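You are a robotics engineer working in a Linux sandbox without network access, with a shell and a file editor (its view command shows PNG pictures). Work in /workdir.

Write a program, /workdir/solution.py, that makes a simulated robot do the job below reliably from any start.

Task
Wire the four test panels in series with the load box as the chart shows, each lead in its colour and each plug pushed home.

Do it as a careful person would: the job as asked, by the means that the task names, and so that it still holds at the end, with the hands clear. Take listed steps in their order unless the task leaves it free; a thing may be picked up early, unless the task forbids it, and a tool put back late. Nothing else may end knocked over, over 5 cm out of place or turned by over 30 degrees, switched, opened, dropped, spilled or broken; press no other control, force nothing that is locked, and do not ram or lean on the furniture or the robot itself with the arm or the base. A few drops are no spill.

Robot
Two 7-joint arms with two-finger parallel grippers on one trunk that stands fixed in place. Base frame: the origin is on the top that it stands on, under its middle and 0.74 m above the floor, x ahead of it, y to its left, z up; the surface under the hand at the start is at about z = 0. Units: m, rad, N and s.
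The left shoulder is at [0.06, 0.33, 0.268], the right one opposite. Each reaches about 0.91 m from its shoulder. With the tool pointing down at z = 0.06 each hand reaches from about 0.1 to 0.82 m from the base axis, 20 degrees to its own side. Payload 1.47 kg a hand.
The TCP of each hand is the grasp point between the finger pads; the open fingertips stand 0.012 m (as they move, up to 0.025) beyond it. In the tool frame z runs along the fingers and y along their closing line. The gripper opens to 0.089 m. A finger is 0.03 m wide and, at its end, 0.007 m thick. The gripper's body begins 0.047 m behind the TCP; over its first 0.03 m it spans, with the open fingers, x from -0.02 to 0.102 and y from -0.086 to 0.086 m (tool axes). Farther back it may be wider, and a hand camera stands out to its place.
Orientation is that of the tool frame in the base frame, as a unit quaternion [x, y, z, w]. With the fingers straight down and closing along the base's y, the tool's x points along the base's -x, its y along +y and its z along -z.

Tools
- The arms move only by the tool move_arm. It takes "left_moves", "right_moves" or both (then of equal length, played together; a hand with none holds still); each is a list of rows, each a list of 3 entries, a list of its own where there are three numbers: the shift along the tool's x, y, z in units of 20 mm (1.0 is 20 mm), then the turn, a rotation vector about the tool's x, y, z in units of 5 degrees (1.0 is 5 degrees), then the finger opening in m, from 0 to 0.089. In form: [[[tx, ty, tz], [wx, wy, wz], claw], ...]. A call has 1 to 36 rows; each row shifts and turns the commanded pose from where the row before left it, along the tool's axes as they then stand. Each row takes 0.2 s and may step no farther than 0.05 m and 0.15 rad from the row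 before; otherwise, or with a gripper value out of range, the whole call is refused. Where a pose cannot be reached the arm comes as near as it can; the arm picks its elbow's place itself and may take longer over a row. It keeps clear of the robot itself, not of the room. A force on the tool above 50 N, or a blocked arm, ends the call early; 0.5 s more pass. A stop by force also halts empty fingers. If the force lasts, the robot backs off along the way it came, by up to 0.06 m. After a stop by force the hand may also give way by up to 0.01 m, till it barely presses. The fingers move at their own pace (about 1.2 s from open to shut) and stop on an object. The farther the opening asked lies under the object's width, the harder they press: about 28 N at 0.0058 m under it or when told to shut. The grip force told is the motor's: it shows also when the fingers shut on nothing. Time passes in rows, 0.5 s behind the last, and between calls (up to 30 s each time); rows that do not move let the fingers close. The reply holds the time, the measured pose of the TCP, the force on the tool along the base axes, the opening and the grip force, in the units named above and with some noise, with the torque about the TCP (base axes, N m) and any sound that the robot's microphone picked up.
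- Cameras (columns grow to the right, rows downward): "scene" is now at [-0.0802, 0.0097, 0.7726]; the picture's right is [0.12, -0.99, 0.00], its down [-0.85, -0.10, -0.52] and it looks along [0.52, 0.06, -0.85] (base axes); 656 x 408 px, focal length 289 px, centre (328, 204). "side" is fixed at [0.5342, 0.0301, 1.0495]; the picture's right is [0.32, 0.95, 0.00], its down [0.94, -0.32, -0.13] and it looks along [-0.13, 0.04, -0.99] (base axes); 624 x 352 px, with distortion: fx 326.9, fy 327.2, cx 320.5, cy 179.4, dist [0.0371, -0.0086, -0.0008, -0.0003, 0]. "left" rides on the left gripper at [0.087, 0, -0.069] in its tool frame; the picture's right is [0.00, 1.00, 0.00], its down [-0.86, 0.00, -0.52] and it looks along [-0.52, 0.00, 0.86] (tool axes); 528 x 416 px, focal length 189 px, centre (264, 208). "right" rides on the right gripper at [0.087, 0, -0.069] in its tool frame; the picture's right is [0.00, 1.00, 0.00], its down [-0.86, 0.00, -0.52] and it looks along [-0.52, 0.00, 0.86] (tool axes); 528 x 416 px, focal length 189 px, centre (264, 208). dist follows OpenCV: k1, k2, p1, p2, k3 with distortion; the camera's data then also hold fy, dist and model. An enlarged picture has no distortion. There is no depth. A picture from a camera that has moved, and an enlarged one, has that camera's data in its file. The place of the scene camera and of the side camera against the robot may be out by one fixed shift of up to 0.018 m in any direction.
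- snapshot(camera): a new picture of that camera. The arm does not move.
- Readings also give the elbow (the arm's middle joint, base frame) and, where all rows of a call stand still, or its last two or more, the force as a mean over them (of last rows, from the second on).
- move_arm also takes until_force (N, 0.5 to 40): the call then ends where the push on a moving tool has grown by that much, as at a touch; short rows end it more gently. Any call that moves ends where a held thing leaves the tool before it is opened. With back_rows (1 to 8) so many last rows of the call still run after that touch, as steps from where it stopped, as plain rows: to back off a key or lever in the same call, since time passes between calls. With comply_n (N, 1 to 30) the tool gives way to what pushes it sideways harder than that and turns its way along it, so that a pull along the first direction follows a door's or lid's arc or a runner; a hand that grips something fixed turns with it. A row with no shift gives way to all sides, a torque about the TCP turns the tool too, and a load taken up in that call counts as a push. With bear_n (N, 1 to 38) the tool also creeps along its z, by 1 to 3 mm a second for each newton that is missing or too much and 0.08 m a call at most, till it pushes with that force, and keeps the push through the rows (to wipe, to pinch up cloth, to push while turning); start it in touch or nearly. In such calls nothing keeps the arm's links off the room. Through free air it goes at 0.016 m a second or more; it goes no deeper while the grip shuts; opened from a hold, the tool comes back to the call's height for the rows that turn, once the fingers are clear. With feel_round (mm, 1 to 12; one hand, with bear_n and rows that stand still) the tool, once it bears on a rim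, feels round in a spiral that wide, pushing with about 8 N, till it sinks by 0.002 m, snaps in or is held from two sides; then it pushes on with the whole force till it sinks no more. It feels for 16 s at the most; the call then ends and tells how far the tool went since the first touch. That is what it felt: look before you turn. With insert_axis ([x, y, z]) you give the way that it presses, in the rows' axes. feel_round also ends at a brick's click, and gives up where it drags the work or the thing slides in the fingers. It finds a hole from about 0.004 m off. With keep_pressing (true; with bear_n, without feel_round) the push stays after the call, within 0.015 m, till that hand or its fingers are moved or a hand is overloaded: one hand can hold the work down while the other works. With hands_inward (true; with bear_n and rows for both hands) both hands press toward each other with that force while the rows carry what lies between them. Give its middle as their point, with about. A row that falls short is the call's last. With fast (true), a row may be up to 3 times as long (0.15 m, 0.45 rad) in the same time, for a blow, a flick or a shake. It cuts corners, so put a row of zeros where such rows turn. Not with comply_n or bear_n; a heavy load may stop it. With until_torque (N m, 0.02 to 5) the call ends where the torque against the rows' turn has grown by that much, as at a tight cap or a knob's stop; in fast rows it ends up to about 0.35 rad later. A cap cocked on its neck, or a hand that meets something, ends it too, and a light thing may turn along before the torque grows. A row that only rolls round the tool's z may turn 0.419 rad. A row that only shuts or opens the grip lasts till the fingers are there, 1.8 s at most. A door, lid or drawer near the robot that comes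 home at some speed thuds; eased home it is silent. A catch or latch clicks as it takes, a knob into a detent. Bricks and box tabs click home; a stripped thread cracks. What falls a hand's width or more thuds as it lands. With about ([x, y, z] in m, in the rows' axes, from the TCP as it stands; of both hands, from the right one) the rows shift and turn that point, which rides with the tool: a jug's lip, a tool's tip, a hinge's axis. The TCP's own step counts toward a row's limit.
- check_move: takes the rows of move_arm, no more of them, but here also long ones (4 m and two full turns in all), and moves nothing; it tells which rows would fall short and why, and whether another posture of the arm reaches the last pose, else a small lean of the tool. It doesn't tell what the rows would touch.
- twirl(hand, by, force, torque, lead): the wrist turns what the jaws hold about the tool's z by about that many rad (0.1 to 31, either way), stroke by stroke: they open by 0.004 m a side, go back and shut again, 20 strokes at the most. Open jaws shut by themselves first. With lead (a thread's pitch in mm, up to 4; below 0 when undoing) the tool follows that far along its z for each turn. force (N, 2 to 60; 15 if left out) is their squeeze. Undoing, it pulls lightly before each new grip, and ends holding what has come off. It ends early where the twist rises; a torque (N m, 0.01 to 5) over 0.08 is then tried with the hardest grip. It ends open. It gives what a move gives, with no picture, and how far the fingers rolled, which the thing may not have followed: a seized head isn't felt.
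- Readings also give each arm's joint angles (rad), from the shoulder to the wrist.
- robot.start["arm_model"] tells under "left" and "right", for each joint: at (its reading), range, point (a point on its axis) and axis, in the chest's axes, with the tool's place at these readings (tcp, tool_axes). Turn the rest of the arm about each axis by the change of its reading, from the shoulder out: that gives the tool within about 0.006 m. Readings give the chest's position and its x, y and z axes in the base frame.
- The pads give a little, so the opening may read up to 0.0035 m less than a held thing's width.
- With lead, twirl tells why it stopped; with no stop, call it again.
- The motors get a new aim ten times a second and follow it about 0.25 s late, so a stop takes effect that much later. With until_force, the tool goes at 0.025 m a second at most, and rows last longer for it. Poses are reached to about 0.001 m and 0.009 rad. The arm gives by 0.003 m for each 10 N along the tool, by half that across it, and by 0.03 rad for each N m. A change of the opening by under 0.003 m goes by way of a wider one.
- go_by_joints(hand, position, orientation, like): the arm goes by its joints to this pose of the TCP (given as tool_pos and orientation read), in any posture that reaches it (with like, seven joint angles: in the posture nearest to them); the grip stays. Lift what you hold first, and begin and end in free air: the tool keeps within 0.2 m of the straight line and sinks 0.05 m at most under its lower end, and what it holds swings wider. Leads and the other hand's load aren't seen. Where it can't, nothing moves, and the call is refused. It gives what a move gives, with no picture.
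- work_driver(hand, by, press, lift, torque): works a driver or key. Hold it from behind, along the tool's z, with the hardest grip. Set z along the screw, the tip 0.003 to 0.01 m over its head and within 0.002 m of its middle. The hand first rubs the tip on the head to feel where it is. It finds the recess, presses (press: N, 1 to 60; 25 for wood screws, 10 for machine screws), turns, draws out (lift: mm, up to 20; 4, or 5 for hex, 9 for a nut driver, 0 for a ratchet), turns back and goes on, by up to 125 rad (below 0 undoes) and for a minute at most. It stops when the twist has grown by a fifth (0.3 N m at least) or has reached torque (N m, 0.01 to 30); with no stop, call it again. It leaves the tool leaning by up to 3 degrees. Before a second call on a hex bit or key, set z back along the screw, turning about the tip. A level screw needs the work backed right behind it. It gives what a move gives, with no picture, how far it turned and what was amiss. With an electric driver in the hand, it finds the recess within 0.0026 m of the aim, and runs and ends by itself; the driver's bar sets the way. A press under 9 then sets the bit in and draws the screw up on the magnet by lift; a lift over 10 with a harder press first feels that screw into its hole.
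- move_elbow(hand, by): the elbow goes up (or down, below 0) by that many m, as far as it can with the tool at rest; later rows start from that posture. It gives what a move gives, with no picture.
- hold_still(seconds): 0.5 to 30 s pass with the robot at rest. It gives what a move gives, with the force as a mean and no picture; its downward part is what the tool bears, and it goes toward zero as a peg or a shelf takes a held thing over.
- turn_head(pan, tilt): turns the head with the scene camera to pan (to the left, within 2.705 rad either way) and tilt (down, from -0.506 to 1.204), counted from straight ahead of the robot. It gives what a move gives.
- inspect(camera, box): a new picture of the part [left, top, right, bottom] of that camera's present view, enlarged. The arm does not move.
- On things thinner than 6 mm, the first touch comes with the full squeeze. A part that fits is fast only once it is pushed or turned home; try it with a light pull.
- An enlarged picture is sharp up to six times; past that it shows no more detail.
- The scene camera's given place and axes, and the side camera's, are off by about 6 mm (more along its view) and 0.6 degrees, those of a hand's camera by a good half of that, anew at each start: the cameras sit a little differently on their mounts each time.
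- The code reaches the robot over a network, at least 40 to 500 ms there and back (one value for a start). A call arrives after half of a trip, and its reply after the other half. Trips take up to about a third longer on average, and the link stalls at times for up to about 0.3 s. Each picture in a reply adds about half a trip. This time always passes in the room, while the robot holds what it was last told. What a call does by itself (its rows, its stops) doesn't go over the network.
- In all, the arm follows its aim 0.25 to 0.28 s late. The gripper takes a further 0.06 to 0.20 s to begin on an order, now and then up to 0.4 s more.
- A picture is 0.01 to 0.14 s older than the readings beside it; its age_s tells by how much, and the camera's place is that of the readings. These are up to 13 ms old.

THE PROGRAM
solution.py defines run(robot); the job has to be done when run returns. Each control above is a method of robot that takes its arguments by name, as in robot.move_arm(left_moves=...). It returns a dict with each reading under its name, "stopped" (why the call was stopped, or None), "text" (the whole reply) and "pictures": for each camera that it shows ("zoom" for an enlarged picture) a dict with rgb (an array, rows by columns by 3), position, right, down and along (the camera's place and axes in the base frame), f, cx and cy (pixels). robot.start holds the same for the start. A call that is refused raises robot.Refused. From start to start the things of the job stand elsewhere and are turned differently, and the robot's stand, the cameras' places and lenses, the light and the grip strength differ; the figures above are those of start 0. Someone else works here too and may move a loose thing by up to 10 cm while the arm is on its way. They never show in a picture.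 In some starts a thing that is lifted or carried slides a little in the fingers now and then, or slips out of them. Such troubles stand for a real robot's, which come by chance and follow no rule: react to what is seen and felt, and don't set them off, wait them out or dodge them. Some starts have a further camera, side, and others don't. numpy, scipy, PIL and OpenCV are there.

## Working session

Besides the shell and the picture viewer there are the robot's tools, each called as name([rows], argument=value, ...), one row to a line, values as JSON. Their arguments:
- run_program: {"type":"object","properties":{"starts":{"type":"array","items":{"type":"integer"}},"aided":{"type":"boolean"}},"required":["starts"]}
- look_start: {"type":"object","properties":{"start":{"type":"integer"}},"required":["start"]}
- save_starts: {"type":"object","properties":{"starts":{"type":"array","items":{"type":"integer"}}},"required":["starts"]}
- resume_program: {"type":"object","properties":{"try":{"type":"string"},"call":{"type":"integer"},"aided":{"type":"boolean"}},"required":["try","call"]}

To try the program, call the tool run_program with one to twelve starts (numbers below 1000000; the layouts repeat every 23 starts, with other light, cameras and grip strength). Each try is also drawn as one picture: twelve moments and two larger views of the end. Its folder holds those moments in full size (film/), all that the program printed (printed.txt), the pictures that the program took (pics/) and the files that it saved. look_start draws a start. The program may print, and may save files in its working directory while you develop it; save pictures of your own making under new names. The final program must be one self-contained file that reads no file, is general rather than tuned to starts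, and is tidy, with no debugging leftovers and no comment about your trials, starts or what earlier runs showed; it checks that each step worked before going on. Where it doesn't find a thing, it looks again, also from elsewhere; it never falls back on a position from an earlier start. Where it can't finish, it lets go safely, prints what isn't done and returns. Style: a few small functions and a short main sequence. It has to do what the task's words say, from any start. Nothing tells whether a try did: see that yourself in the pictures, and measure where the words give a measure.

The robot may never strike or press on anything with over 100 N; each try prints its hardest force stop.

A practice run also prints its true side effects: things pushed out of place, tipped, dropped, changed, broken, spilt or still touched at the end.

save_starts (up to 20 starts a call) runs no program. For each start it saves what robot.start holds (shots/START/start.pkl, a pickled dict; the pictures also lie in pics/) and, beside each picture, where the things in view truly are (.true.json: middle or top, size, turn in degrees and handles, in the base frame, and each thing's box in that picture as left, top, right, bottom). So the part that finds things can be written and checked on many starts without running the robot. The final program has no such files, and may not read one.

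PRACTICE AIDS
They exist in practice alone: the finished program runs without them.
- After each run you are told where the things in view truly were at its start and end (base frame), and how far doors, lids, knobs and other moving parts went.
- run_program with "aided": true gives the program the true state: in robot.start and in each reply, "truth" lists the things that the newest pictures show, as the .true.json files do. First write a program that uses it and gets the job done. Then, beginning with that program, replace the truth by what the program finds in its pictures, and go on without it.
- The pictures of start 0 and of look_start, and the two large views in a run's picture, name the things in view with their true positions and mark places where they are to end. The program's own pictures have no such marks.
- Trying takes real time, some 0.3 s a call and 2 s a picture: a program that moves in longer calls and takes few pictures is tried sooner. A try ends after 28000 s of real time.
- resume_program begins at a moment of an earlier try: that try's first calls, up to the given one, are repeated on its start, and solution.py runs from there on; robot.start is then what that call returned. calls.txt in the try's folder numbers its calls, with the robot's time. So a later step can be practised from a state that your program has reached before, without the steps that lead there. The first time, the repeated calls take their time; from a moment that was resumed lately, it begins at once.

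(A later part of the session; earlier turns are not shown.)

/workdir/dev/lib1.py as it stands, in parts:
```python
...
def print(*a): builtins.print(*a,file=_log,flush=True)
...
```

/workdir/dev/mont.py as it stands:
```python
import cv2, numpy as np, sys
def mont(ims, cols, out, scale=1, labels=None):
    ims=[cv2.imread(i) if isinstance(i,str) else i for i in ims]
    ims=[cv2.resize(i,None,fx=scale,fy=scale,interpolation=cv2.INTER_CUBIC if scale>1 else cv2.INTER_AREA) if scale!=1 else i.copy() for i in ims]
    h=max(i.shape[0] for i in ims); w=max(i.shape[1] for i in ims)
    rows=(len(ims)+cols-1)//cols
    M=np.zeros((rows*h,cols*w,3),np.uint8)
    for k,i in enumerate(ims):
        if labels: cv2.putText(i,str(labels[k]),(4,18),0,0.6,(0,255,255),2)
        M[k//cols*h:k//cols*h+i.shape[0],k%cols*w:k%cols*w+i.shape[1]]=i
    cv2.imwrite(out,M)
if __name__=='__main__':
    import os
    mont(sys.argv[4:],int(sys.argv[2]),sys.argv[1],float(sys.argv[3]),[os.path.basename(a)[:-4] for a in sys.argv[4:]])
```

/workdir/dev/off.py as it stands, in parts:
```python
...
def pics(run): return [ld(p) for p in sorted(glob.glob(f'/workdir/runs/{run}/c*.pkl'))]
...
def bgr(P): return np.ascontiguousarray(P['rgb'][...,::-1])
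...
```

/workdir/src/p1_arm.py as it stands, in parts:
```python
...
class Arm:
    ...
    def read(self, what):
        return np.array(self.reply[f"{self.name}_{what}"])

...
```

```bash
cd /workdir && for s in 1 10; do echo == $s; grep -E '^(SURVEY|PLUG_IN|PICK|HELD|   touch|   final|DRAW|TROUBLE|END|real|row)|REFUSED' runs/009_start$s/log.txt | cut -c1-170; done; ls runs/009_start1 | head -20; cat runs/009_start1/printed.txt
```

```text
== 1
row 0.8850953 [0.476 0.08  0.034]
SURVEY 32 margin 94.0 [1.39 c5 L380 181] [1.37 c5 L380 -179] [1.37 c4 L384 178] [1.36 c6 L380 183] [1.35 c6 L380 -181] [1.35 c5 L384 -180] extra []
PLUG_IN blue [0.33   0.1789 0.0065] -1 -> 1
PICK 34 score 1.37 (0.0, 0.0, False) err along -1.0 left 0.9 yaw 1 tilt 90 z 0.007
HELD 40 pin [32.261 -0.    21.175] pitch 0.0  true centre [ 6.9146  0.1289 21.4276] yaw 0.0 tilt 91
   touch depth 1.4 [ 1.3887  0.2683 -0.219 ]
   final depth 13.2 [13.1593  0.0603 -2.0962]
SURVEY 51 margin 60.6 [1 c3 L384 148] [1.38 c3 L384 -143] [1.37 c4 L384 179] [1.35 c7 L380 183] [1.35 c6 L380 -175] [1.34 c5 L384 -180] extra [1.19]
PLUG_IN blue [0.326  0.0559 0.0065] -32 -> 2
PICK 53 score 1.36 (0.0, 0.0, False) err along -1.6 left 0.1 yaw -2 tilt 90 z 0.007
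HELD 58 pin [32.1795  0.     21.0372] pitch 0.0  true centre [ 8.4157 -0.0831 21.1338] yaw 0.0 tilt 90
   touch depth 3.3 [ 3.294  -0.3429 -0.3906]
   final depth 12.1 [12.1361 -0.3209 -1.3734]
SURVEY 69 margin 0.9 [1 c4 L384 183] [2 c5 L384 -178] [1.37 c6 L380 -180] [1.36 c4 L384 -188] [1.36 c6 L380 182] [1.35 c4 L384 187] extra [1.21, 1.2]
PLUG_IN blue [ 0.33   -0.0861  0.0065] 16 -> 7
PICK 72 score 1.36 (0.0, 0.0, False) err along -1.8 left 1.3 yaw 2 tilt 90 z 0.007
HELD 78 pin [31.8233 -0.     22.4652] pitch 0.0  true centre [ 7.345  -0.145  22.4851] yaw 0.0 tilt 90
   touch depth 3.8 [ 3.8225  0.308  -0.0008]
   final depth 12.5 [12.4669  0.4153 -0.5327]
SURVEY 88 margin 1.1 [1 c4 L384 180] [2 c5 L384 -178] [7 c7 L380 197] [1.38 c4 L384 190] [1.37 c4 L384 -188] [1.35 c7 L384 -197] extra [1.2, 1.2]
PLUG_IN blue [ 0.37   -0.1991  0.0065] 16 -> 8
PICK 90 score 1.37 (0.0, 0.0, False) err along -1.2 left -0.0 yaw -1 tilt 90 z 0.007
HELD 96 pin [32.8154 -0.     19.5646] pitch 0.0  true centre [ 8.0016 -0.4058 18.8992] yaw 0.0 tilt 90
   touch depth 1.1 [ 1.0945  0.1507 -0.3225]
   final depth 12.7 [12.7331  0.0272 -2.193 ]
SURVEY 106 margin 0.7 [1 c5 L388 183] [2 c5 L384 -179] [7 c7 L388 177] [8 c7 L384 -186] [1.37 c4 L384 189] [1.35 c4 L384 -190] extra [1.21, 1.2]
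PLUG_IN blue [0.417  0.1129 0.0065] -55 -> 3
PICK 109 score 1.36 (0.0, 0.0, False) err along -0.2 left 0.3 yaw 0 tilt 90 z 0.007
HELD 115 pin [33.3338  0.     19.7144] pitch 0.0  true centre [ 7.4578  0.2039 20.5154] yaw 0.0 tilt 90
   touch depth 2.5 [ 2.4879 -0.054  -0.1773]
   final depth 14.3 [14.3087  0.0271 -2.011 ]
SURVEY 125 margin 0.3 [1 c5 L384 182] [2 c5 L388 -178] [7 c7 L384 180] [8 c7 L384 -180] [3 c5 L384 132] [1.38 c4 L384 -133] extra [1.21, 1.2, 1.2, 1.01]
PLUG_IN blue [0.366  0.0089 0.0065] -48 -> 6
PICK 127 score 1.35 (0.0, 0.0, False) err along -0.8 left -0.2 yaw -2 tilt 90 z 0.007
HELD 135 pin [32.6611 -0.     20.1797] pitch 0.0  true centre [ 6.9602  0.4267 20.3131] yaw 0.0 tilt 90
   touch depth 3.6 [ 3.5679 -0.1188  0.2856]
   final depth 13.1 [13.141  -0.2403 -0.5354]
SURVEY 144 margin 95.9 [1.43 c4 L384 -178] [1.42 c4 L384 180] extra []
PLUG_IN red [0.371  0.3256 0.0065] 21 -> 4
PICK 146 score 1.42 (0.0, 0.0, True) err along -1.0 left 0.6 yaw -1 tilt 90 z 0.007
HELD 152 pin [33.2426 -0.     20.6574] pitch 0.0  true centre [ 8.8408  0.0184 20.3826] yaw 0.0 tilt 90
   touch depth 5.5 [ 5.5435 -0.538  -0.1462]
   final depth 13.3 [13.3236 -0.6607 -1.1077]
SURVEY 162 margin 97.1 [4 c3 L392 -109] [1.42 c3 L392 105] extra []
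PLUG_IN red [0.322  0.3716 0.0065] 72 -> 0
PICK 164 score 1.41 (0.0, 0.0, True) err along -0.6 left 0.2 yaw 0 tilt 90 z 0.007
HELD 173 pin [32.7725  0.     20.3616] pitch 0.0  true centre [ 6.941  -0.2    20.4862] yaw 0.0 tilt 90
   touch depth 1.2 [ 1.201  -0.3328  0.0679]
   final depth 13.8 [13.7652 -0.232  -2.447 ]
SURVEY 186 margin 95.4 [1.41 c5 L384 180] [1.34 c5 L380 -181] extra [1.11, 1.01]
PLUG_IN black [ 0.281  -0.2505  0.0065] -4 -> 9
PICK 188 score 1.29 (0.0, 0.0, False) err along 2.0 left 0.5 yaw -1 tilt 90 z 0.007
HELD 193 pin [33.4615 -0.     20.9396] pitch 0.0  true centre [ 5.3265  0.2475 20.969 ] yaw 0.0 tilt 90
   touch depth 5.4 [ 5.3744  0.713  -0.5299]
   final depth 16.4 [16.3642  0.8287 -1.3286]
SURVEY 203 margin 95.3 [9 c5 L384 -146] [1.19 c5 L380 147] extra [1.14]
PLUG_IN black [ 0.297  -0.1185  0.0065] 30 -> 5
PICK 205 score 1.11 (0.0, -0.015, True) err along 0.1 left 0.6 yaw -2 tilt 89 z 0.007
HELD 212 pin [33.1219  0.     26.3932] pitch 0.0  true centre [ 6.8686  0.5056 26.9349] yaw 0.0 tilt 89
   touch depth 2.3 [2.3151 0.2235 0.7174]
   final depth 14.3 [14.3439  0.3106 -0.4298]
SURVEY 223 margin 5.6 [1 c9 L392 187] [2 c9 L392 -178] [7 c8 L388 176] [8 c7 L388 -184] [3 c6 L392 176] [6 c6 L388 -179] extra [1.21, 1.19, 1.19, 1.16]
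END 0 red [-11.9  -0.3  -0.2] 0.0 90
END 1 blue [-12.    0.2  -0.2] 0.0 90
END 2 blue [-11.9  -0.4  -0.2] 0.0 90
END 3 blue [-11.9   0.1  -0.2] 0.0 90
END 4 red [-11.9  -0.5   0. ] 0.0 90
END 5 black [-11.9  -0.    0. ] 0.0 90
END 6 blue [-12.2  -0.2   0.3] 0.0 90
END 7 blue [-12.2   0.3   0.3] 0.0 90
END 8 blue [-12.    0.1  -0.1] 0.0 90
END 9 black [-12.    0.6  -0.1] 0.0 90
real 876 cpu 68
== 10
row 0.74610734 [0.412 0.128 0.034]
SURVEY 32 margin 94.3 [1.38 c6 L380 178] [1.38 c6 L380 -178] [1.37 c5 L384 180] [1.37 c5 L380 -178] [1.35 c5 L384 -175] [1.27 c5 L380 178] extra []
PLUG_IN blue [0.246  0.2478 0.0065] 4 -> 1
PICK 35 score 1.37 (-0.008, 0.0, True) err along -1.0 left -1.1 yaw -1 tilt 90 z 0.007
HELD 42 pin [34.3863  0.     24.0002] pitch 0.0  true centre [ 8.7523 -0.0346 23.9177] yaw 0.0 tilt 90
   touch depth -19.4 [-19.3723  -9.2465  14.6462]
   final depth -16.5 [-16.4723 -10.1465  14.3462]
HELD 51 pin [34.3863  0.     24.0002] pitch 0.0  true centre [ 8.7956 -0.496  21.8044] yaw 0.0 tilt 90
   touch depth -1.0 [ -0.977  -15.5117  18.888 ]
   final depth -0.2 [ -0.1729 -16.4898  17.8498]
TROUBLE a plug did not go into its socket
SURVEY 67 margin 90.4 [1.37 c6 L388 175] [1.37 c5 L384 -143] [1.37 c10 L380 -178] [1.35 c5 L388 -175] [1.34 c5 L384 140] [1.26 c9 L380 178] extra []
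PLUG_IN blue [0.249  0.1238 0.0065] -36 -> 2
PICK 70 score 1.35 (0.0, 0.0, False) err along 0.5 left -1.3 yaw -3 tilt 90 z 0.007
HELD 76 pin [33.7297  0.     20.9217] pitch 0.0  true centre [ 7.3408 -0.1071 20.3853] yaw 0.0 tilt 90
   touch depth 1.0 [ 1.0004  0.4618 -0.2578]
   final depth 14.4 [14.4167  1.3051 -2.8398]
SURVEY 86 margin 10.3 [2 c5 L384 -189] [1.38 c6 L380 178] [1.38 c5 L384 184] [1.38 c5 L380 -179] [1.36 c5 L384 -183] [1.36 c5 L384 184] extra []
PLUG_IN blue [0.345  0.3398 0.0065] -8 -> 1
PICK 88 score 1.36 (-0.012, 0.0, True) err along -0.9 left -0.7 yaw 0 tilt 90 z 0.007
HELD 95 pin [33.4363  0.     24.2009] pitch 0.0  true centre [ 8.2473  0.5329 24.6836] yaw 0.0 tilt 90
   touch depth -0.5 [-0.4675  0.4853 -0.8566]
   final depth 13.7 [13.6596  2.4601 -1.5673]
SURVEY 106 margin 13.3 [2 c5 L388 -180] [1 c5 L388 182] [1.38 c6 L380 178] [1.37 c6 L380 -178] [1.37 c5 L388 187] [1.36 c5 L388 -182] extra [1.19]
PLUG_IN blue [ 0.306  -0.0362  0.0065] 28 -> 8
PICK 109 score 1.38 (0.0, 0.0, False) err along -1.7 left -0.4 yaw -0 tilt 90 z 0.007
HELD 114 pin [33.1397 -0.     20.5315] pitch 0.0  true centre [ 8.1817  0.3153 20.6664] yaw 0.0 tilt 90
   touch depth 3.5 [ 3.4773  0.4006 -0.5225]
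   final depth 12.5 [12.4604  0.5404 -1.3837]
SURVEY 124 margin 13.9 [2 c5 L388 -175] [1 c5 L388 183] [8 c5 L384 -126] [1.38 c5 L384 126] [1.37 c5 L384 185] [1.35 c5 L384 -184] extra [1.19, 1.19]
PLUG_IN blue [0.248  0.0658 0.0065] 52 -> 7
PICK 126 score 1.39 (0.0, 0.0, False) err along -1.7 left -0.4 yaw 1 tilt 90 z 0.007
HELD 132 pin [32.8661  0.     20.8171] pitch 0.0  true centre [ 8.6014  0.6828 19.5   ] yaw 0.0 tilt 92
   touch depth -1.2 [-1.1979  0.3966 -1.2391]
   final depth 12.4 [12.3504  1.1529 -3.3605]
SURVEY 143 margin 14.0 [2 c5 L388 -179] [1 c5 L388 181] [8 c6 L384 -183] [7 c6 L384 178] [1.36 c5 L384 180] [1.35 c5 L384 -182] extra [1.19, 1.19]
PLUG_IN blue [0.378  0.1658 0.0065] -62 -> 3
DRAW OUT 4 [0.3576 0.2048 0.0065] -1.07288866975008
SURVEY 156 margin 45.5 [2 c4 L384 -180] [1 c4 L384 182] [8 c5 L384 -181] [7 c5 L384 178] [1.36 c6 L384 156] [1.36 c6 L384 -155] extra [1.2, 1.2]
PLUG_IN blue [0.34   0.1968 0.0065] -21 -> 3
PICK 158 score 1.36 (-0.012, 0.0, True) err along -0.7 left -1.3 yaw 1 tilt 88 z 0.007
HELD 164 pin [33.6837 -0.     24.5673] pitch 0.0  true centre [ 8.6515 -0.1653 24.6174] yaw 0.0 tilt 90
   touch depth 1.5 [ 1.5199  1.2851 -0.2344]
   final depth 14.8 [14.7728  1.4053 -2.6028]
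SURVEY 174 margin 2.2 [2 c5 L388 -177] [1 c5 L388 182] [8 c6 L384 -181] [7 c5 L384 181] [3 c6 L384 147] [1.37 c6 L384 -143] extra [1.21, 1.2, 1.18]
PLUG_IN blue [0.299  0.0978 0.0065] -36 -> 6
PICK 176 score 1.37 (0.0, 0.0, False) err along -0.9 left -1.1 yaw -1 tilt 90 z 0.007
HELD 181 pin [33.4062  0.     20.1408] pitch 0.0  true centre [ 7.4614  0.3668 19.7176] yaw 0.0 tilt 90
   touch depth 6.0 [ 6.0235  0.4108 -0.8975]
   final depth 13.7 [13.7173  0.4141 -1.4622]
SURVEY 193 margin 95.2 [1.43 c5 L384 -180] [1.42 c5 L384 180] extra []
PLUG_IN red [0.3249 0.3957 0.0065] -5 -> 4
PICK 195 score 1.40 (-0.012, 0.0, True) err along -0.0 left -0.5 yaw 0 tilt 90 z 0.007
HELD 202 pin [32.428  0.    23.851] pitch 0.0  true centre [ 5.9528 -0.3056 23.6134] yaw 0.0 tilt 90
   touch depth 4.1 [ 4.1304  1.0365 -0.566 ]
   final depth 13.9 [13.942   0.588  -1.3791]
SURVEY 213 margin 96.3 [4 c4 L392 -114] [1.43 c4 L392 111] extra []
PLUG_IN red [0.3009 0.4167 0.0065] 64 -> 0
PICK 215 score 1.41 (0.0, 0.0, True) err along -1.5 left -0.5 yaw 1 tilt 90 z 0.007
HELD 222 pin [32.4175 -0.     22.6441] pitch 0.0  true centre [ 8.6777  0.11   22.1311] yaw 0.0 tilt 91
   touch depth 2.8 [ 2.7822  1.512  -0.8308]
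   final depth 14.9 [14.894   1.8117 -3.4381]
SURVEY 234 margin 94.1 [1.39 c6 L384 179] [1.31 c6 L380 -178] extra []
PLUG_IN black [ 0.3681 -0.2271  0.0065] 18 -> 9
PICK 237 score 1.26 (0.0, 0.0, False) err along 2.0 left -0.1 yaw -0 tilt 90 z 0.007
HELD 244 pin [33.4287  0.     20.4234] pitch 0.0  true centre [ 4.5581  0.1924 20.8086] yaw 0.0 tilt 90
   touch depth 3.4 [ 3.4041 -0.0623 -0.1148]
   final depth 16.3 [16.2535  0.8207 -0.9123]
SURVEY 254 margin 92.5 [9 c8 L380 -162] [1.40 c7 L380 158] extra []
PLUG_IN black [ 0.3291 -0.1141  0.0065] 20 -> 5
PICK 256 score 1.26 (0.0, 0.0, False) err along 2.0 left -0.1 yaw -0 tilt 90 z 0.007
HELD 262 pin [34.6935  0.     20.0631] pitch 0.0  true centre [ 6.8379 -0.4815 20.2855] yaw 0.0 tilt 90
   touch depth 7.7 [ 7.6829  1.2378 -0.4533]
   final depth 15.7 [15.673   1.4193 -1.2427]
SURVEY 274 margin 3.4 [2 c9 L388 -179] [1 c9 L388 181] [8 c8 L388 -182] [7 c8 L388 180] [3 c8 L388 176] [6 c8 L388 -179] extra [1.21, 1.2, 1.16, 1.01]
END 0 red [-11.9   1.6   0.4] 0.0 90
END 1 blue [-11.9   2.1   0.4] 0.0 90
END 2 blue [-11.9   1.2  -0. ] 0.0 90
END 3 blue [-12.    1.7  -0. ] 0.0 90
END 4 red [-11.9   0.8  -0.4] 0.0 90
END 5 black [-11.9   1.3  -0.4] 0.0 90
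END 6 blue [-12.2   0.4  -0.3] 0.0 90
END 7 blue [-12.2   0.9  -0.3] 0.0 90
END 8 blue [-12.    0.3  -0.5] 0.0 90
END 9 black [-12.1   0.8  -0.5] 0.0 90
real 1150 cpu 89
c0006.pkl
c0007.pkl
c0009.pkl
c0011.pkl
c0013.pkl
c0015.pkl
c0017.pkl
c0020.pkl
c0022.pkl
c0024.pkl
c0026.pkl
c0028.pkl
c0031.pkl
c0032.pkl
c0034.pkl
c0040.pkl
c0050.pkl
c0051.pkl
c0053.pkl
c0058.pkl
```

```bash
cd /workdir && for s in 3 5; do echo == $s; grep -E '^(SURVEY|PLUG_IN|PICK|HELD|   touch|   final|DRAW|TROUBLE|real|row)|REFUSED' runs/009_start$s/log.txt | cut -c1-170 | awk '!s[substr($0,index($0," "))]++' | head -60; done
```

```text
== 3
row 0.8526327 [0.476 0.016 0.034]
SURVEY 32 margin 29.3 [1.36 c6 L372 -179] [1.36 c6 L384 -179] [1.35 c6 L380 168] [1.34 c6 L384 179] extra []
SURVEY 35 margin 17.1 [1.36 c7 L380 170] [1.35 c6 L380 179] [1.35 c6 L380 -178] [1.34 c7 L372 -180] extra []
36 lay_wire>survey>map_table>swing go_by_joints REFUSED it found no way there; nothing moved
TROUBLE it found no way there; nothing moved
SURVEY 39 margin 38.5 [1.37 c6 L380 169] [1.36 c7 L376 -185] [1.36 c6 L384 181] [1.35 c5 L384 -179] extra []
SURVEY 42 margin 21.5 [1.36 c8 L380 175] [1.36 c6 L380 179] [1.35 c7 L376 -179] [1.35 c6 L380 -176] extra []
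SURVEY 46 margin 34.6 [1.37 c7 L372 -179] [1.36 c6 L380 174] [1.36 c5 L384 179] [1.35 c6 L384 -180] extra []
SURVEY 49 margin 27.0 [1.36 c6 L384 -178] [1.35 c7 L372 -180] [1.35 c7 L380 170] [1.35 c6 L384 179] extra []
SURVEY 53 margin 26.0 [1.36 c7 L372 -182] [1.35 c6 L384 168] [1.35 c6 L384 -177] [1.35 c6 L384 176] extra []
SURVEY 56 margin 20.1 [1.36 c6 L380 171] [1.36 c7 L372 -178] [1.35 c6 L380 -178] [1.35 c6 L380 179] extra []
SURVEY 60 margin 33.3 [1.36 c7 L376 -180] [1.36 c6 L380 168] [1.35 c6 L384 -178] [1.34 c6 L384 179] extra []
SURVEY 63 margin 24.2 [1.36 c6 L380 167] [1.36 c6 L380 -178] [1.36 c6 L380 178] [1.35 c8 L372 -178] extra []
SURVEY 67 margin 32.0 [1.36 c5 L380 168] [1.36 c7 L372 -179] [1.35 c5 L384 -178] [1.35 c5 L384 178] extra []
SURVEY 70 margin 27.0 [1.36 c6 L384 178] [1.36 c6 L380 168] [1.35 c7 L372 -180] [1.35 c6 L384 -175] extra []
SURVEY 74 margin 36.6 [1.36 c6 L380 167] [1.36 c7 L372 -183] [1.34 c5 L384 179] [1.34 c5 L384 -179] extra []
SURVEY 77 margin 21.4 [1.37 c7 L380 169] [1.36 c6 L380 178] [1.36 c6 L380 -176] [1.36 c7 L372 -178] extra []
SURVEY 81 margin 34.2 [1.35 c7 L372 -181] [1.35 c6 L384 -180] [1.35 c6 L380 169] [1.34 c6 L384 179] extra []
SURVEY 84 margin 20.9 [1.36 c6 L384 178] [1.36 c6 L380 176] [1.35 c7 L384 -178] [1.35 c7 L372 -180] extra []
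SURVEY 88 margin 31.2 [1.36 c5 L384 -180] [1.36 c7 L372 -179] [1.36 c5 L384 179] [1.35 c6 L380 168] extra []
SURVEY 91 margin 27.4 [1.35 c7 L380 179] [1.35 c6 L380 170] [1.35 c7 L372 -179] [1.35 c6 L380 -178] extra []
SURVEY 95 margin 36.8 [1.36 c6 L380 166] [1.35 c7 L372 -176] [1.35 c6 L384 -180] [1.35 c6 L384 179] extra []
SURVEY 98 margin 21.6 [1.36 c7 L380 169] [1.36 c6 L384 176] [1.36 c7 L372 -179] [1.35 c6 L380 -176] extra []
SURVEY 102 margin 31.3 [1.36 c6 L380 167] [1.36 c6 L380 -179] [1.36 c6 L384 175] [1.36 c7 L372 -183] extra []
SURVEY 105 margin 23.0 [1.36 c6 L380 179] [1.36 c7 L372 -180] [1.36 c6 L384 -175] [1.35 c7 L380 167] extra []
SURVEY 109 margin 37.4 [1.36 c5 L380 167] [1.35 c7 L372 -184] [1.35 c5 L384 178] [1.34 c6 L384 -180] extra []
SURVEY 112 margin 26.4 [1.36 c6 L380 170] [1.36 c6 L384 178] [1.36 c7 L372 -182] [1.35 c6 L384 -178] extra []
SURVEY 116 margin 36.9 [1.35 c5 L384 182] [1.35 c6 L380 167] [1.35 c5 L384 -179] [1.35 c7 L372 -185] extra []
SURVEY 119 margin 25.8 [1.36 c8 L380 173] [1.36 c6 L380 179] [1.35 c6 L380 -176] [1.35 c7 L372 -179] extra []
SURVEY 123 margin 34.4 [1.36 c7 L376 -179] [1.35 c6 L380 169] [1.35 c5 L384 -177] [1.34 c5 L384 180] extra []
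SURVEY 126 margin 23.5 [1.37 c6 L380 166] [1.36 c6 L380 178] [1.36 c6 L380 -178] [1.35 c7 L372 -179] extra []
SURVEY 130 margin 33.9 [1.36 c5 L384 181] [1.36 c6 L380 167] [1.35 c7 L376 -183] [1.34 c6 L384 -178] extra []
SURVEY 133 margin 21.4 [1.36 c6 L380 -175] [1.36 c6 L380 178] [1.35 c6 L380 171] [1.35 c8 L372 -180] extra []
SURVEY 137 margin 35.0 [1.36 c6 L384 168] [1.36 c5 L384 176] [1.35 c5 L384 -178] [1.35 c7 L372 -181] extra []
SURVEY 140 margin 23.6 [1.36 c6 L380 178] [1.36 c7 L372 -180] [1.34 c6 L380 -178] [1.33 c7 L380 166] extra []
SURVEY 144 margin 35.8 [1.36 c5 L384 176] [1.35 c7 L380 173] [1.35 c7 L372 -179] [1.34 c6 L384 -176] extra []
SURVEY 147 margin 22.9 [1.36 c6 L380 169] [1.36 c6 L380 -178] [1.36 c6 L380 179] [1.35 c7 L372 -180] extra []
SURVEY 151 margin 38.3 [1.36 c6 L380 166] [1.35 c5 L384 -180] [1.35 c7 L372 -180] [1.34 c6 L384 179] extra []
SURVEY 154 margin 24.1 [1.36 c6 L384 177] [1.36 c7 L380 -176] [1.35 c6 L380 164] [1.35 c7 L372 -180] extra []
SURVEY 158 margin 37.2 [1.36 c7 L380 163] [1.35 c7 L372 -180] [1.34 c5 L384 180] [1.34 c6 L384 -182] extra []
SURVEY 161 margin 22.2 [1.36 c7 L380 172] [1.36 c7 L372 -178] [1.35 c6 L380 -177] [1.35 c6 L380 178] extra []
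SURVEY 165 margin 33.9 [1.36 c7 L372 -180] [1.36 c5 L380 169] [1.36 c6 L384 -175] [1.36 c6 L384 178] extra []
SURVEY 168 margin 17.8 [1.36 c6 L380 -179] [1.35 c7 L376 171] [1.35 c6 L380 176] [1.34 c7 L372 -182] extra []
SURVEY 172 margin 38.6 [1.37 c7 L380 172] [1.37 c6 L376 -183] [1.36 c6 L384 177] [1.35 c6 L384 -178] extra []
SURVEY 175 margin 29.5 [1.36 c6 L380 178] [1.36 c6 L380 -178] [1.36 c7 L380 169] [1.34 c7 L372 -179] extra []
SURVEY 179 margin 35.3 [1.36 c7 L372 -180] [1.36 c5 L380 168] [1.35 c6 L384 -179] [1.35 c6 L384 178] extra []
SURVEY 182 margin 24.6 [1.36 c6 L384 178] [1.36 c6 L380 169] [1.36 c7 L380 -178] [1.34 c6 L376 -185] extra []
SURVEY 186 margin 27.8 [1.36 c7 L372 -180] [1.36 c5 L380 169] [1.36 c6 L384 -175] [1.35 c6 L384 178] extra []
SURVEY 189 margin 19.8 [1.36 c6 L380 179] [1.36 c6 L380 -177] [1.36 c6 L380 168] [1.35 c7 L372 -183] extra []
SURVEY 193 margin 34.7 [1.35 c7 L372 -182] [1.35 c6 L380 167] [1.34 c6 L384 179] [1.34 c5 L384 -179] extra []
SURVEY 196 margin 21.9 [1.36 c6 L380 -178] [1.36 c6 L384 178] [1.36 c7 L380 170] [1.35 c8 L372 -184] extra []
SURVEY 200 margin 37.1 [1.36 c6 L380 168] [1.35 c6 L384 -181] [1.35 c7 L372 -177] [1.34 c6 L384 178] extra []
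SURVEY 203 margin 23.2 [1.36 c7 L380 165] [1.36 c6 L384 -178] [1.35 c6 L384 178] [1.35 c7 L372 -180] extra []
SURVEY 207 margin 38.0 [1.36 c6 L380 168] [1.35 c5 L384 -180] [1.35 c7 L372 -182] [1.34 c6 L384 180] extra []
SURVEY 210 margin 22.9 [1.36 c6 L380 177] [1.36 c6 L380 -179] [1.36 c6 L380 170] [1.35 c8 L372 -183] extra []
SURVEY 214 margin 35.1 [1.36 c5 L380 168] [1.35 c5 L384 180] [1.35 c7 L372 -179] [1.34 c6 L384 -178] extra []
SURVEY 217 margin 30.1 [1.36 c6 L384 -178] [1.36 c7 L372 -179] [1.36 c8 L380 170] [1.36 c6 L384 178] extra []
SURVEY 221 margin 38.1 [1.37 c7 L372 -180] [1.36 c6 L384 -176] [1.35 c6 L380 169] [1.34 c6 L384 180] extra []
SURVEY 224 margin 22.7 [1.36 c7 L376 170] [1.36 c7 L372 -180] [1.35 c5 L380 178] [1.34 c6 L380 -175] extra []
SURVEY 228 margin 30.4 [1.35 c7 L372 -182] [1.35 c6 L380 167] [1.34 c6 L384 178] [1.34 c5 L384 -180] extra []
== 5
row 0.78102535 [0.408 0.044 0.034]
SURVEY 32 margin 28.0 [1.36 c6 L380 -178] [1.36 c5 L380 182] [1.36 c4 L384 -178] [1.35 c4 L384 175] [1.35 c6 L380 177] [1.33 c5 L380 -183] extra []
PLUG_IN blue [ 0.2777 -0.0017  0.0065] 28 -> 2
PICK 34 score 1.37 (0.0, 0.0, False) err along -2.5 left 0.5 yaw 0 tilt 90 z 0.007
HELD 40 pin [32.5398  0.     19.913 ] pitch 0.0  true centre [ 8.9626 -0.0015 18.718 ] yaw 0.0 tilt 93
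   touch depth -1.2 [-1.1695  0.6577 -1.5935]
   final depth 12.0 [11.9649 -0.1697 -3.3594]
SURVEY 50 margin 27.0 [2 c7 L380 -282] [1.38 c7 L380 284] [1.38 c4 L384 176] [1.37 c4 L384 -177] [1.36 c6 L380 183] [1.33 c6 L384 -180] extra [1.21]
PLUG_IN blue [0.2807 0.1233 0.0065] -105 -> 1
PICK 52 score 1.37 (0.0, 0.0, False) err along -0.2 left -0.8 yaw 1 tilt 90 z 0.007
HELD 57 pin [31.9626 -0.     19.2109] pitch 0.0  true centre [ 6.1241  0.0112 18.925 ] yaw 0.0 tilt 90
   touch depth 6.5 [ 6.503   0.3221 -0.0569]
   final depth 15.1 [15.1165  0.1734 -0.5945]
SURVEY 69 margin 26.8 [2 c22 L360 178] [1 c22 L364 180] [1.38 c5 L384 -176] [1.36 c5 L384 177] [1.36 c5 L384 182] [1.33 c5 L380 -183] extra [1.2, 1.18, 1.01]
PLUG_IN blue [ 0.3437 -0.1207  0.0065] 8 -> 7
PICK 72 score 1.38 (0.0, 0.0, False) err along -1.3 left -0.0 yaw 1 tilt 90 z 0.007
HELD 78 pin [33.0271  0.     18.8793] pitch 0.0  true centre [ 8.3    -0.4382 19.0992] yaw 0.0 tilt 90
   touch depth 0.9 [ 0.9091  0.9245 -0.1249]
   final depth 12.2 [12.2279  0.7253 -0.9526]
SURVEY 88 margin 4.6 [2 c32 L348 -182] [1 c33 L352 176] [1.37 c30 L336 -153] [1.37 c31 L336 151] [1.17 c32 L352 -175] [1.16 c33 L348 181] extra [1.01]
PLUG_IN blue [ 0.2747 -0.0717  0.0065] 39 -> 7
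PICK 90 score 1.37 (0.0, 0.0, True) err along -1.4 left -0.8 yaw -1 tilt 90 z 0.007
HELD 97 pin [33.3251 -0.     20.2368] pitch 0.0  true centre [ 9.2794  0.4775 20.2622] yaw 0.0 tilt 90
TROUBLE something lies before a socket
SURVEY 106 margin 5.1 [2 c31 L352 -184] [1 c32 L352 168] [1.38 c30 L336 187] [1.37 c29 L336 -186] [1.19 c31 L352 178] [1.18 c33 L352 -176] extra [1.01, 1.0]
PLUG_IN blue [ 0.3477 -0.1177  0.0065] 4 -> 7
DRAW OUT 30 [ 0.2099 -0.1569  0.0065] 0.8915526784597376
SURVEY 118 margin 4.3 [2 c32 L348 -186] [1 c31 L352 174] [1.39 c25 L344 162] [1.35 c26 L340 -164] [1.20 c31 L352 178] [1.17 c32 L352 -178] extra [1.07, 1.01, 1.01]
PLUG_IN blue [ 0.3917 -0.0957  0.0065] -20 -> 7
DRAW OUT 4 [ 0.3504 -0.0806  0.0065] -0.34906585039886423
SURVEY 130 margin 4.6 [2 c32 L352 -182] [1 c31 L352 179] [1.37 c28 L340 156] [1.35 c28 L340 -156] [1.20 c32 L352 181] [1.18 c32 L348 -179] extra [1.12, 1.01]
PLUG_IN blue [ 0.3357 -0.0557  0.0065] -8 -> 7
PICK 132 score 1.37 (0.0, 0.0, False) err along -1.3 left 0.0 yaw 2 tilt 90 z 0.007
HELD 139 pin [31.6669  0.     20.3   ] pitch 0.0  true centre [ 6.7198  0.2072 19.8611] yaw 0.0 tilt 90
SURVEY 148 margin 4.5 [2 c32 L352 -184] [1 c32 L348 167] [1.37 c28 L340 199] [1.36 c28 L340 -195] [1.19 c32 L348 179] [1.16 c32 L352 -175] extra [1.01]
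PLUG_IN blue [ 0.3127 -0.2207  0.0065] -28 -> 7
DRAW OUT 4 [ 0.2739 -0.2     0.0065] -0.4886921905584161
SURVEY 160 margin 5.4 [2 c32 L352 -184] [1 c34 L348 170] [1.39 c8 L368 125] [1.38 c8 L368 -122] [1.17 c33 L348 182] [1.15 c33 L352 -173] extra [1.01]
PLUG_IN blue [ 0.3257 -0.0647  0.0065] 46 -> 7
PICK 162 score 1.39 (0.0, 0.0, False) err along -1.5 left -0.3 yaw -2 tilt 87 z 0.007
HELD 169 pin [32.8061  0.     19.8771] pitch 0.0  true centre [ 9.137  -0.437  18.4809] yaw 0.0 tilt 87
SURVEY 178 margin 4.8 [2 c33 L352 -182] [1 c34 L348 -190] [1.38 c9 L368 149] [1.35 c9 L368 -144] [1.18 c32 L352 -179] [1.17 c32 L352 182] extra [1.01]
PLUG_IN blue [ 0.3477 -0.0967  0.0065] 18 -> 7
DRAW OUT 38 [ 0.181  -0.1544  0.0065] 0.5721974199034986
SURVEY 191 margin 4.0 [2 c22 L364 -182] [1 c22 L368 176] [1.42 c14 L384 113] [1.37 c18 L388 -180] [1.27 c18 L388 180] [1.21 c21 L372 172] extra [1.17]
SURVEY 194 margin 5.7 [2 c17 L376 -182] [1 c17 L372 -186] [1.39 c28 L356 109] [1.38 c29 L356 -111] [1.28 c35 L384 -325] [1.22 c16 L376 170] extra [1.17]
SURVEY 197 margin 11.7 [2 c117 L348 29] [1 c70 L372 89] [1.44 c14 L384 112] [1.36 c12 L384 -178] [1.26 c12 L384 181] [1.18 c77 L372 92] extra [1.16, 1.04]
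PLUG_IN blue [ 0.3627 -0.1887  0.0065] -71 -> 7
PICK 200 score 1.35 None err along 0.3 left -0.7 yaw -179 tilt 90 z 0.007
TROUBLE there is no room to grip a blue plug
SURVEY 203 margin 8.5 [2 c23 L364 -180] [1 c23 L364 175] [1.42 c7 L384 112] [1.38 c5 L388 -177] [1.31 c4 L388 179] [1.18 c22 L372 -193] extra [1.15, 1.01]
SURVEY 206 margin 6.2 [2 c17 L372 179] [1 c17 L372 181] [1.42 c27 L356 112] [1.39 c27 L360 -107] [1.28 c33 L380 -117] [1.16 c16 L372 -186] extra [1.14]
SURVEY 209 margin 9.2 [2 c117 L348 35] [1 c70 L372 92] [1.44 c7 L384 114] [1.37 c5 L384 -177] [1.28 c4 L384 179] [1.17 c76 L372 87] extra [1.17, 1.06]
PLUG_IN blue [ 0.3647 -0.1877  0.0065] -68 -> 7
PICK 211 score 1.35 None err along 0.3 left -0.7 yaw -179 tilt 90 z 0.007
SURVEY 214 margin 8.7 [2 c23 L364 -179] [1 c23 L364 179] [1.43 c11 L384 -234] [1.37 c9 L388 -180] [1.31 c9 L388 180] [1.19 c21 L372 166] extra [1.17, 1.01]
SURVEY 217 margin 6.8 [2 c17 L372 -182] [1 c17 L372 176] [1.41 c14 L384 111] [1.38 c12 L392 -179] [1.27 c11 L392 179] [1.16 c17 L372 175] extra [1.06]
SURVEY 220 margin 9.7 [2 c21 L384 100] [1 c70 L372 94] [1.43 c7 L384 114] [1.37 c4 L384 -179] [1.28 c4 L384 181] [1.17 c76 L372 89] extra [1.17, 1.06]
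PLUG_IN blue [ 0.2447 -0.2197  0.0065] -70 -> 8
PICK 223 score 1.38 (0.0, 0.0, False) err along -0.6 left -0.3 yaw 179 tilt 90 z 0.007
```

```bash
cd /workdir && python3 dev/mont.py tmp/a.png 2 0.9 runs/009_start5/s0032.png runs/009_start5/s0069.png runs/009_start5/s0088.png runs/009_start5/s0191.png runs/009_start3/s0032.png runs/009_start1/s0223.png; sed -n '/^3[6-9] /p;/^4[0-9] /p' runs/009_start10/log.txt | cut -c1-230 | sed 's/lay_wire>plug_in>//'
```

```text
36 pick>grip_plug>move R t=72.0 [0.2333, 0.2473, 0.071] yaw 0.0 F [0.1, -0.1, 0.2] w 0.0247 ey -0.1259  
37 pick>grip_plug>settle>move R t=73.0 [0.2332, 0.2462, 0.0724] yaw 0.6 F [0.6, 0.3, 0.4] w 0.0247 ey -0.1274  
38 pick>grip_plug>move R t=76.3 [0.2398, 0.247, 0.0304] yaw 0.0 F [-0.1, 0.0, -0.4] w 0.0247 ey -0.1118 {'until_force': 5} 
39 pick>grip_plug>set_claw>rest R t=77.7 [0.2396, 0.2471, 0.0305] yaw 0.1 F [0.0, 0.6, 0.8] w 0.013 ey -0.1118  
40 pick>grip_plug>move R t=79.9 [0.2079, 0.2461, 0.0313] yaw 0.6 F [0.0, 0.0, 0.3] w 0.013 ey -0.1159 {'until_force': 6} 
41 carry>move R t=89.6 [0.3442, 0.3339, 0.0829] yaw 0.1 F [-0.5, -0.2, -0.8] w 0.013 ey -0.0577 {'until_force': 5} ['right hand out of reach, approached as far as the arm can: row 13 (row 13: the arm is stre']
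42 insert_plug>held_pin>look_at>look inspect {'camera': 'right', 'box': [211, 181, 310, 260]}
43 insert_plug>move R t=91.1 [0.3485, 0.3331, 0.0789] yaw 0.1 F [0.5, -0.3, -0.6] w 0.013 ey -0.0585 {'until_force': 5} ['right hand out of reach, approached as far as the arm can: row 2 (row 2: the arm is stretc'
44 insert_plug>settle>move R t=92.1 [0.3504, 0.3321, 0.0773] yaw 0.1 F [0.1, 0.5, -0.7] w 0.013 ey -0.059  ['right hand out of reach, approached as far as the arm can: row 1 (row 1: the arm is stretc']
45 insert_plug>settle>move R t=93.0 [0.3524, 0.3308, 0.0743] yaw 0.1 F [0.0, -0.1, -0.7] w 0.013 ey -0.0556  ['right hand out of reach, approached as far as the arm can: row 1 (row 1: the arm is stretc']
46 insert_plug>settle>move R t=94.2 [0.3541, 0.3306, 0.0726] yaw 0.1 F [-0.7, -0.1, -1.2] w 0.013 ey -0.059  ['right hand out of reach, approached as far as the arm can: row 1 (row 1: the arm is stretc']
47 insert_plug>move R t=96.8 [0.3641, 0.3277, 0.0722] yaw -0.5 F [0.1, -0.3, 0.6] w 0.013 ey -0.0615 {'until_force': 4} ['right hand out of reach, approached as far as the arm can: row 9 (row 9: the arm is stretc'
48 insert_plug>rest R t=109.5 [0.367, 0.3268, 0.0719] yaw -0.5 F [0.0, -0.1, 0.2] w 0.013 ey -0.0585 {'bear_n': 15, 'feel_round': 4} ['right hand out of reach, approached as far as the arm can: row 1, 2, 3, 4, 5 (
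49 insert_plug>move R t=110.5 [0.3671, 0.3268, 0.0719] yaw -0.5 F [0.3, -1.3, -0.6] w 0.013 ey -0.0585  ['right hand out of reach, approached as far as the arm can: row 1 (row 1: the arm is stretc']
```

View /workdir/tmp/a.png

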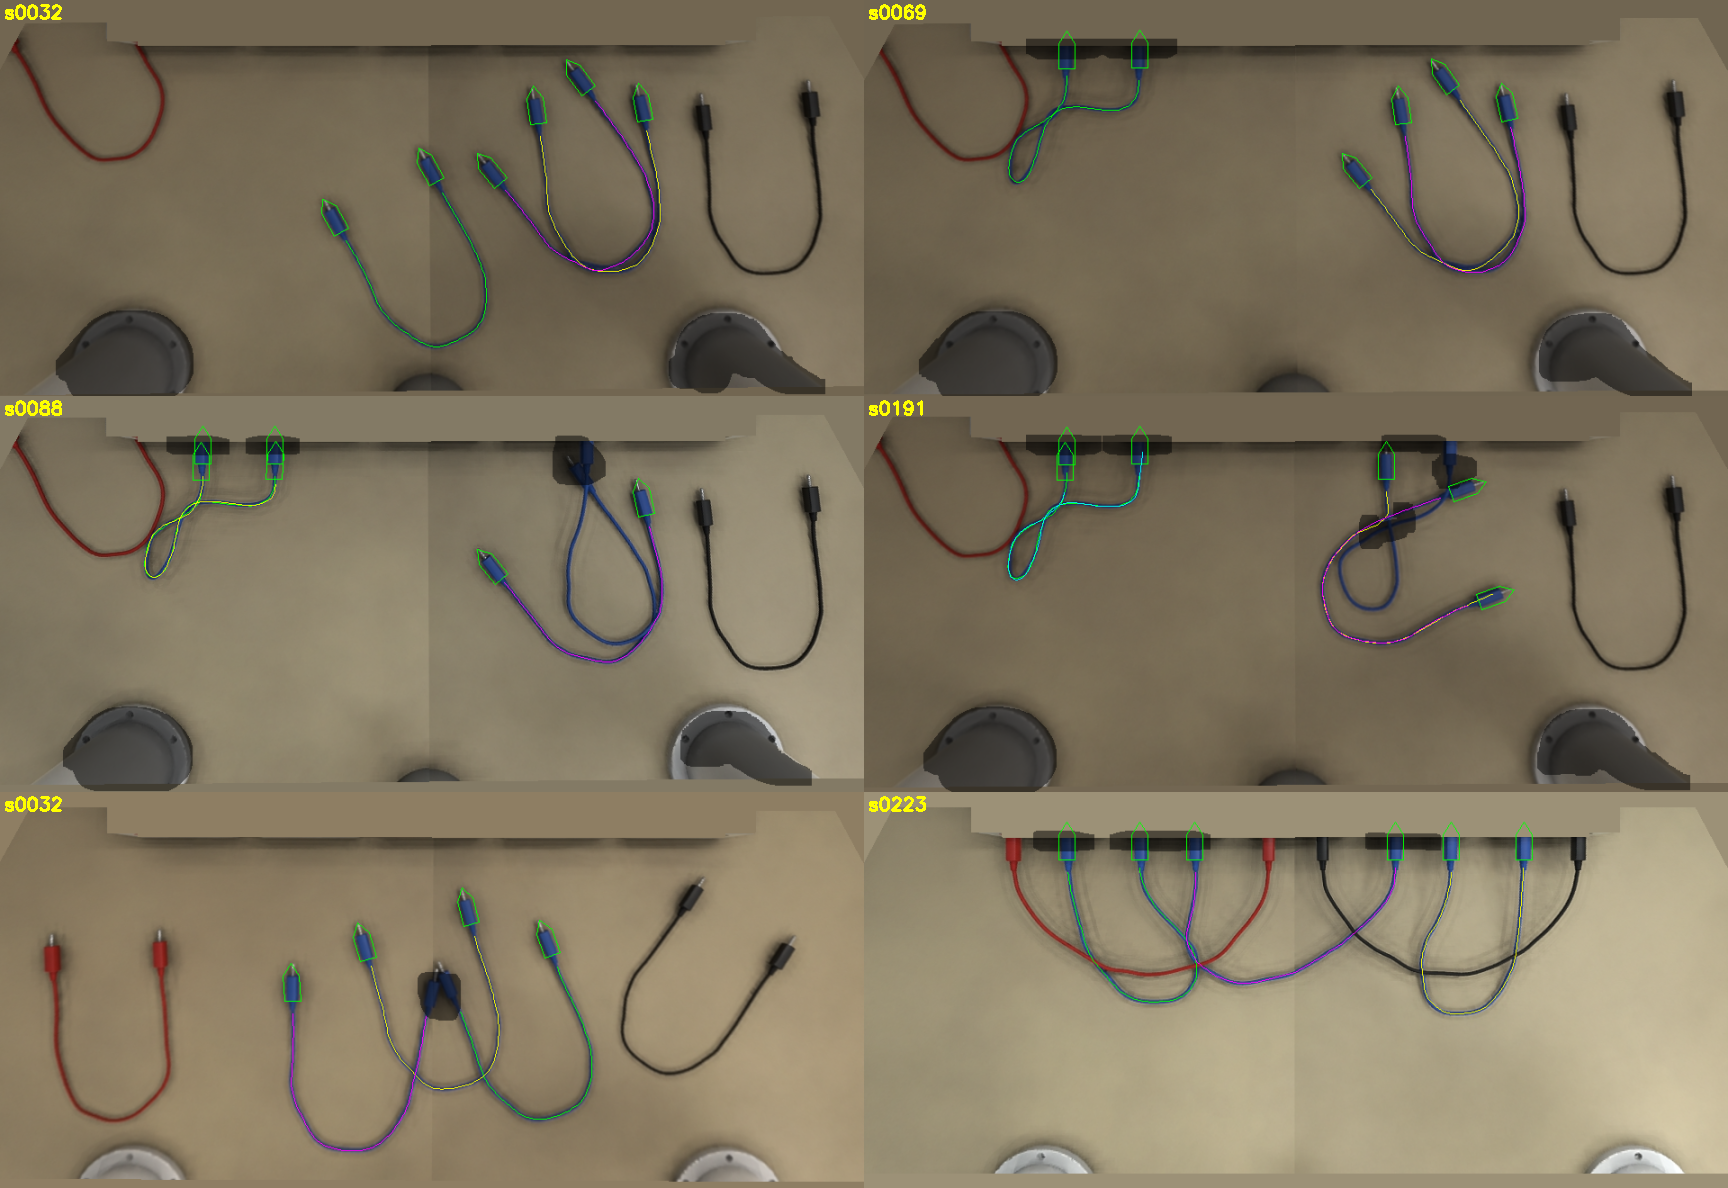

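```bash
cd /workdir && cat > tmp/t.py <<'E'
exec(open('dev/off.py').read())
import json
ims=[];L=[]
for r in ['009_start1','009_start10','009_start5','009_start3']:
    for P in pics(r):
        if 'held_pin' in P['who']: ims.append(bgr(P)); L.append(r[9:]+':%d'%P['n'])
print(len(ims))
sel=[0,6,8,9,10,18,19,20,25,26,27,len(ims)-6,len(ims)-5,len(ims)-3,len(ims)-1]
mont([ims[i] for i in sel],5,'tmp/a.png',0.7,[L[i] for i in sel])
names=set()
for s in range(23):
    T={}
    for f in glob.glob(f'shots/{s}/pics/*.true.json'):
        d=json.load(open(f)); d=d if isinstance(d,list) else d.get('things',d)
        for t in d: T[(t['name'],tuple(t.get('centre',t.get('top',[]))))]=t
    names|={k[0] for k in T}
    load=[k[1] for k in T if 'load' in k[0].lower() and 'socket' not in k[0]][0]
    pl=np.array([np.array(k[1])-load for k in T if 'plug' in k[0]])
    print(s,np.round(load[:2],2),len(pl),pl[:,0].min().round(2),pl[:,0].max().round(2),pl[:,1].min().round(2),pl[:,1].max().round(2),end=' | ')
print(names)
E
python3 tmp/t.py
```

```text
36Traceback (most recent call last):
  File "/workdir/tmp/t.py", line 17, in <module>
    load=[k[1] for k in T if 'load' in k[0].lower() and 'socket' not in k[0]][0]
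         ~~~~~~~~~~~~~~~~~~~~~~~~~~~~~~~~~~~~~~~~~~~~~~~~~~~~~~~~~~~~~~~~~~~~^^^
IndexError: list index out of range
```

View /workdir/tmp/a.png

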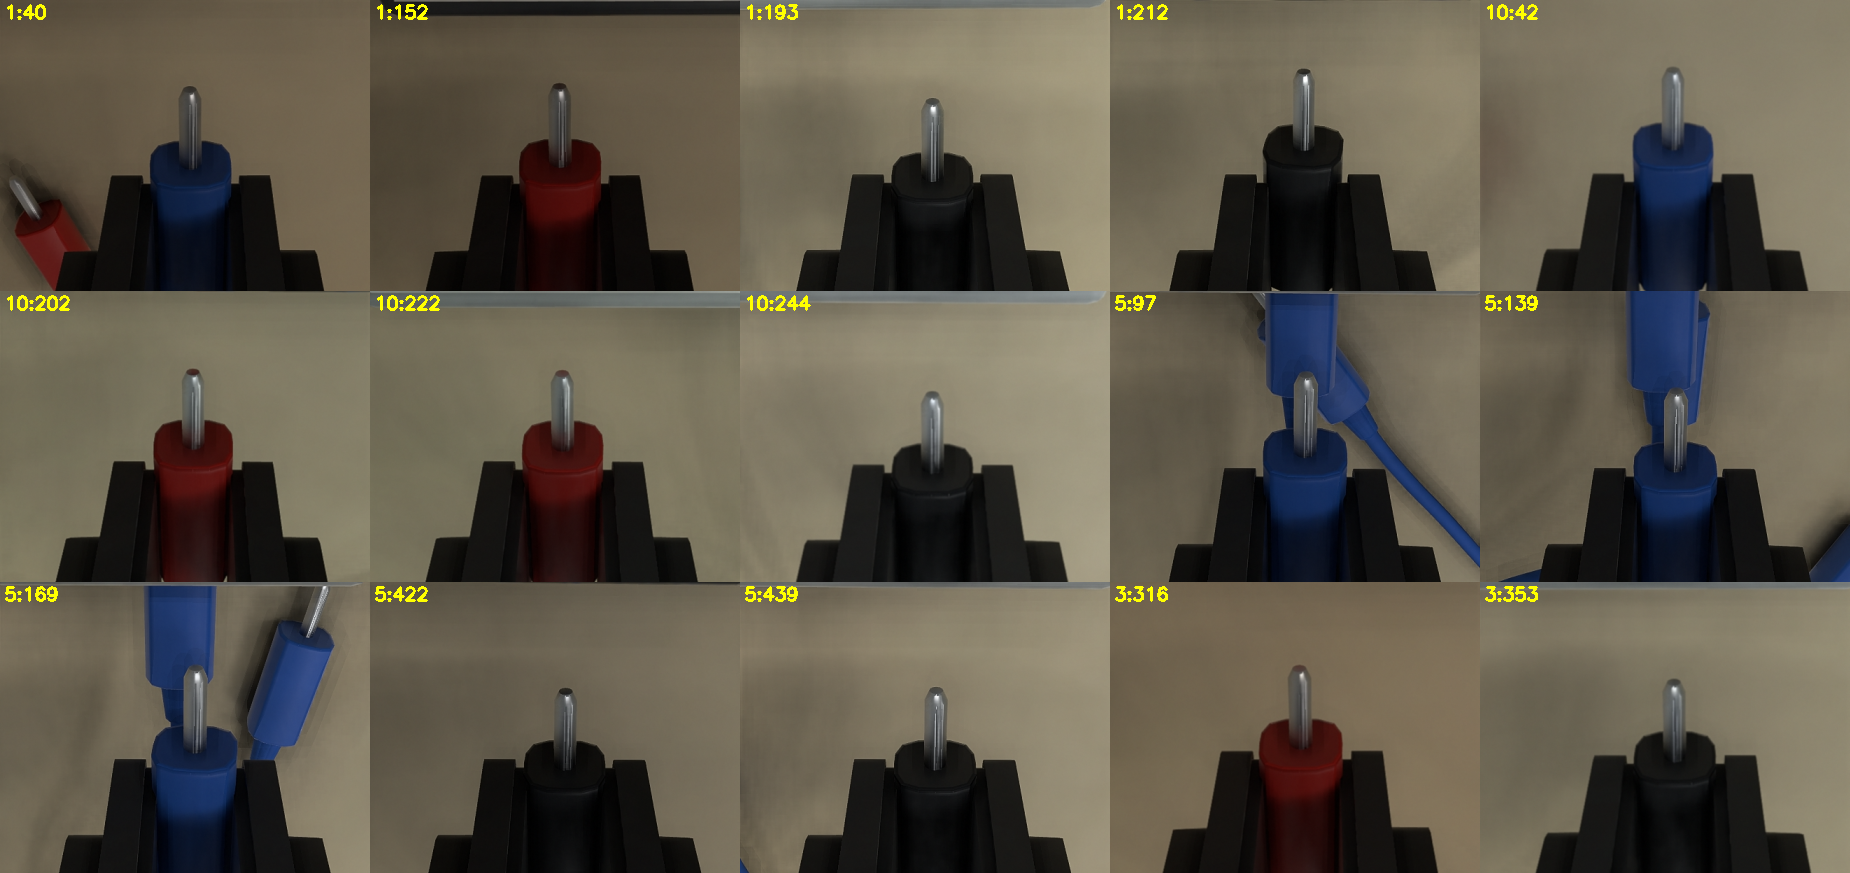

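```bash
cd /workdir && cat dev/geo.py; ls shots/0 shots/0/pics; head -c 700 shots/0/pics/000_scene.true.json
```

```text
import numpy as np, pickle, cv2
def load(p): return pickle.load(open(p,'rb'))
def ray(P,u,v):
    d=P['along']+P['right']*(u-P['cx'])/P['f']+P['down']*(v-P['cy'])/P['f']
    return d/np.linalg.norm(d)
def onz(P,u,v,z=0):
    d=ray(P,u,v); return P['position']+d*(z-P['position'][2])/d[2]
def onx(P,u,v,x=0):
    d=ray(P,u,v); return P['position']+d*(x-P['position'][0])/d[0]
def proj(P,X):
    d=np.asarray(X)-P['position']; z=d@P['along']
    return np.stack([P['cx']+P['f']*(d@P['right'])/z,P['cy']+P['f']*(d@P['down'])/z],-1)
def tri(obs):
    A=np.zeros((3,3));b=np.zeros(3)
    for P,u,v in obs:
        d=ray(P,u,v);M=np.eye(3)-np.outer(d,d);A+=M;b+=M@P['position']
    return np.linalg.solve(A,b)
shots/0:
pics
start.pkl

shots/0/pics:
000_left.json
000_left.png
000_left.true.json
000_right.json
000_right.png
000_right.true.json
000_scene.json
000_scene.png
000_scene.true.json
000_side.json
000_side.png
000_side.true.json
{"time_s": 0.0, "things": [{"name": "red lead", "centre": [0.327, 0.492, 0.003], "corners": [[0.265, 0.473, 0.002], [0.378, 0.395, 0.006], [0.437, 0.499, 0.006], [0.297, 0.553, 0.002]], "top_z": 0.006, "box": [163, 170, 197, 217]}, {"name": "red plug", "centre": [0.457, 0.488, 0.007], "size": [0.013, 0.013, 0.052], "yaw": -119.0, "tilt": 90, "foot_top_z": [0.0, 0.013], "box": [196, 160, 209, 170]}, {"name": "red plug", "centre": [0.399, 0.383, 0.007], "size": [0.013, 0.013, 0.052], "yaw": -119.0, "tilt": 90, "foot_top_z": [0.0, 0.013]}, {"name": "blue lead", "centre": [0.246, 0.163, 0.003], "corners": [[0.179, 0.158, 0.002], [0.302, 0.068, 0.006], [0.356, 0.176, 0.006], [0.213, 0.223, 0.002]
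```

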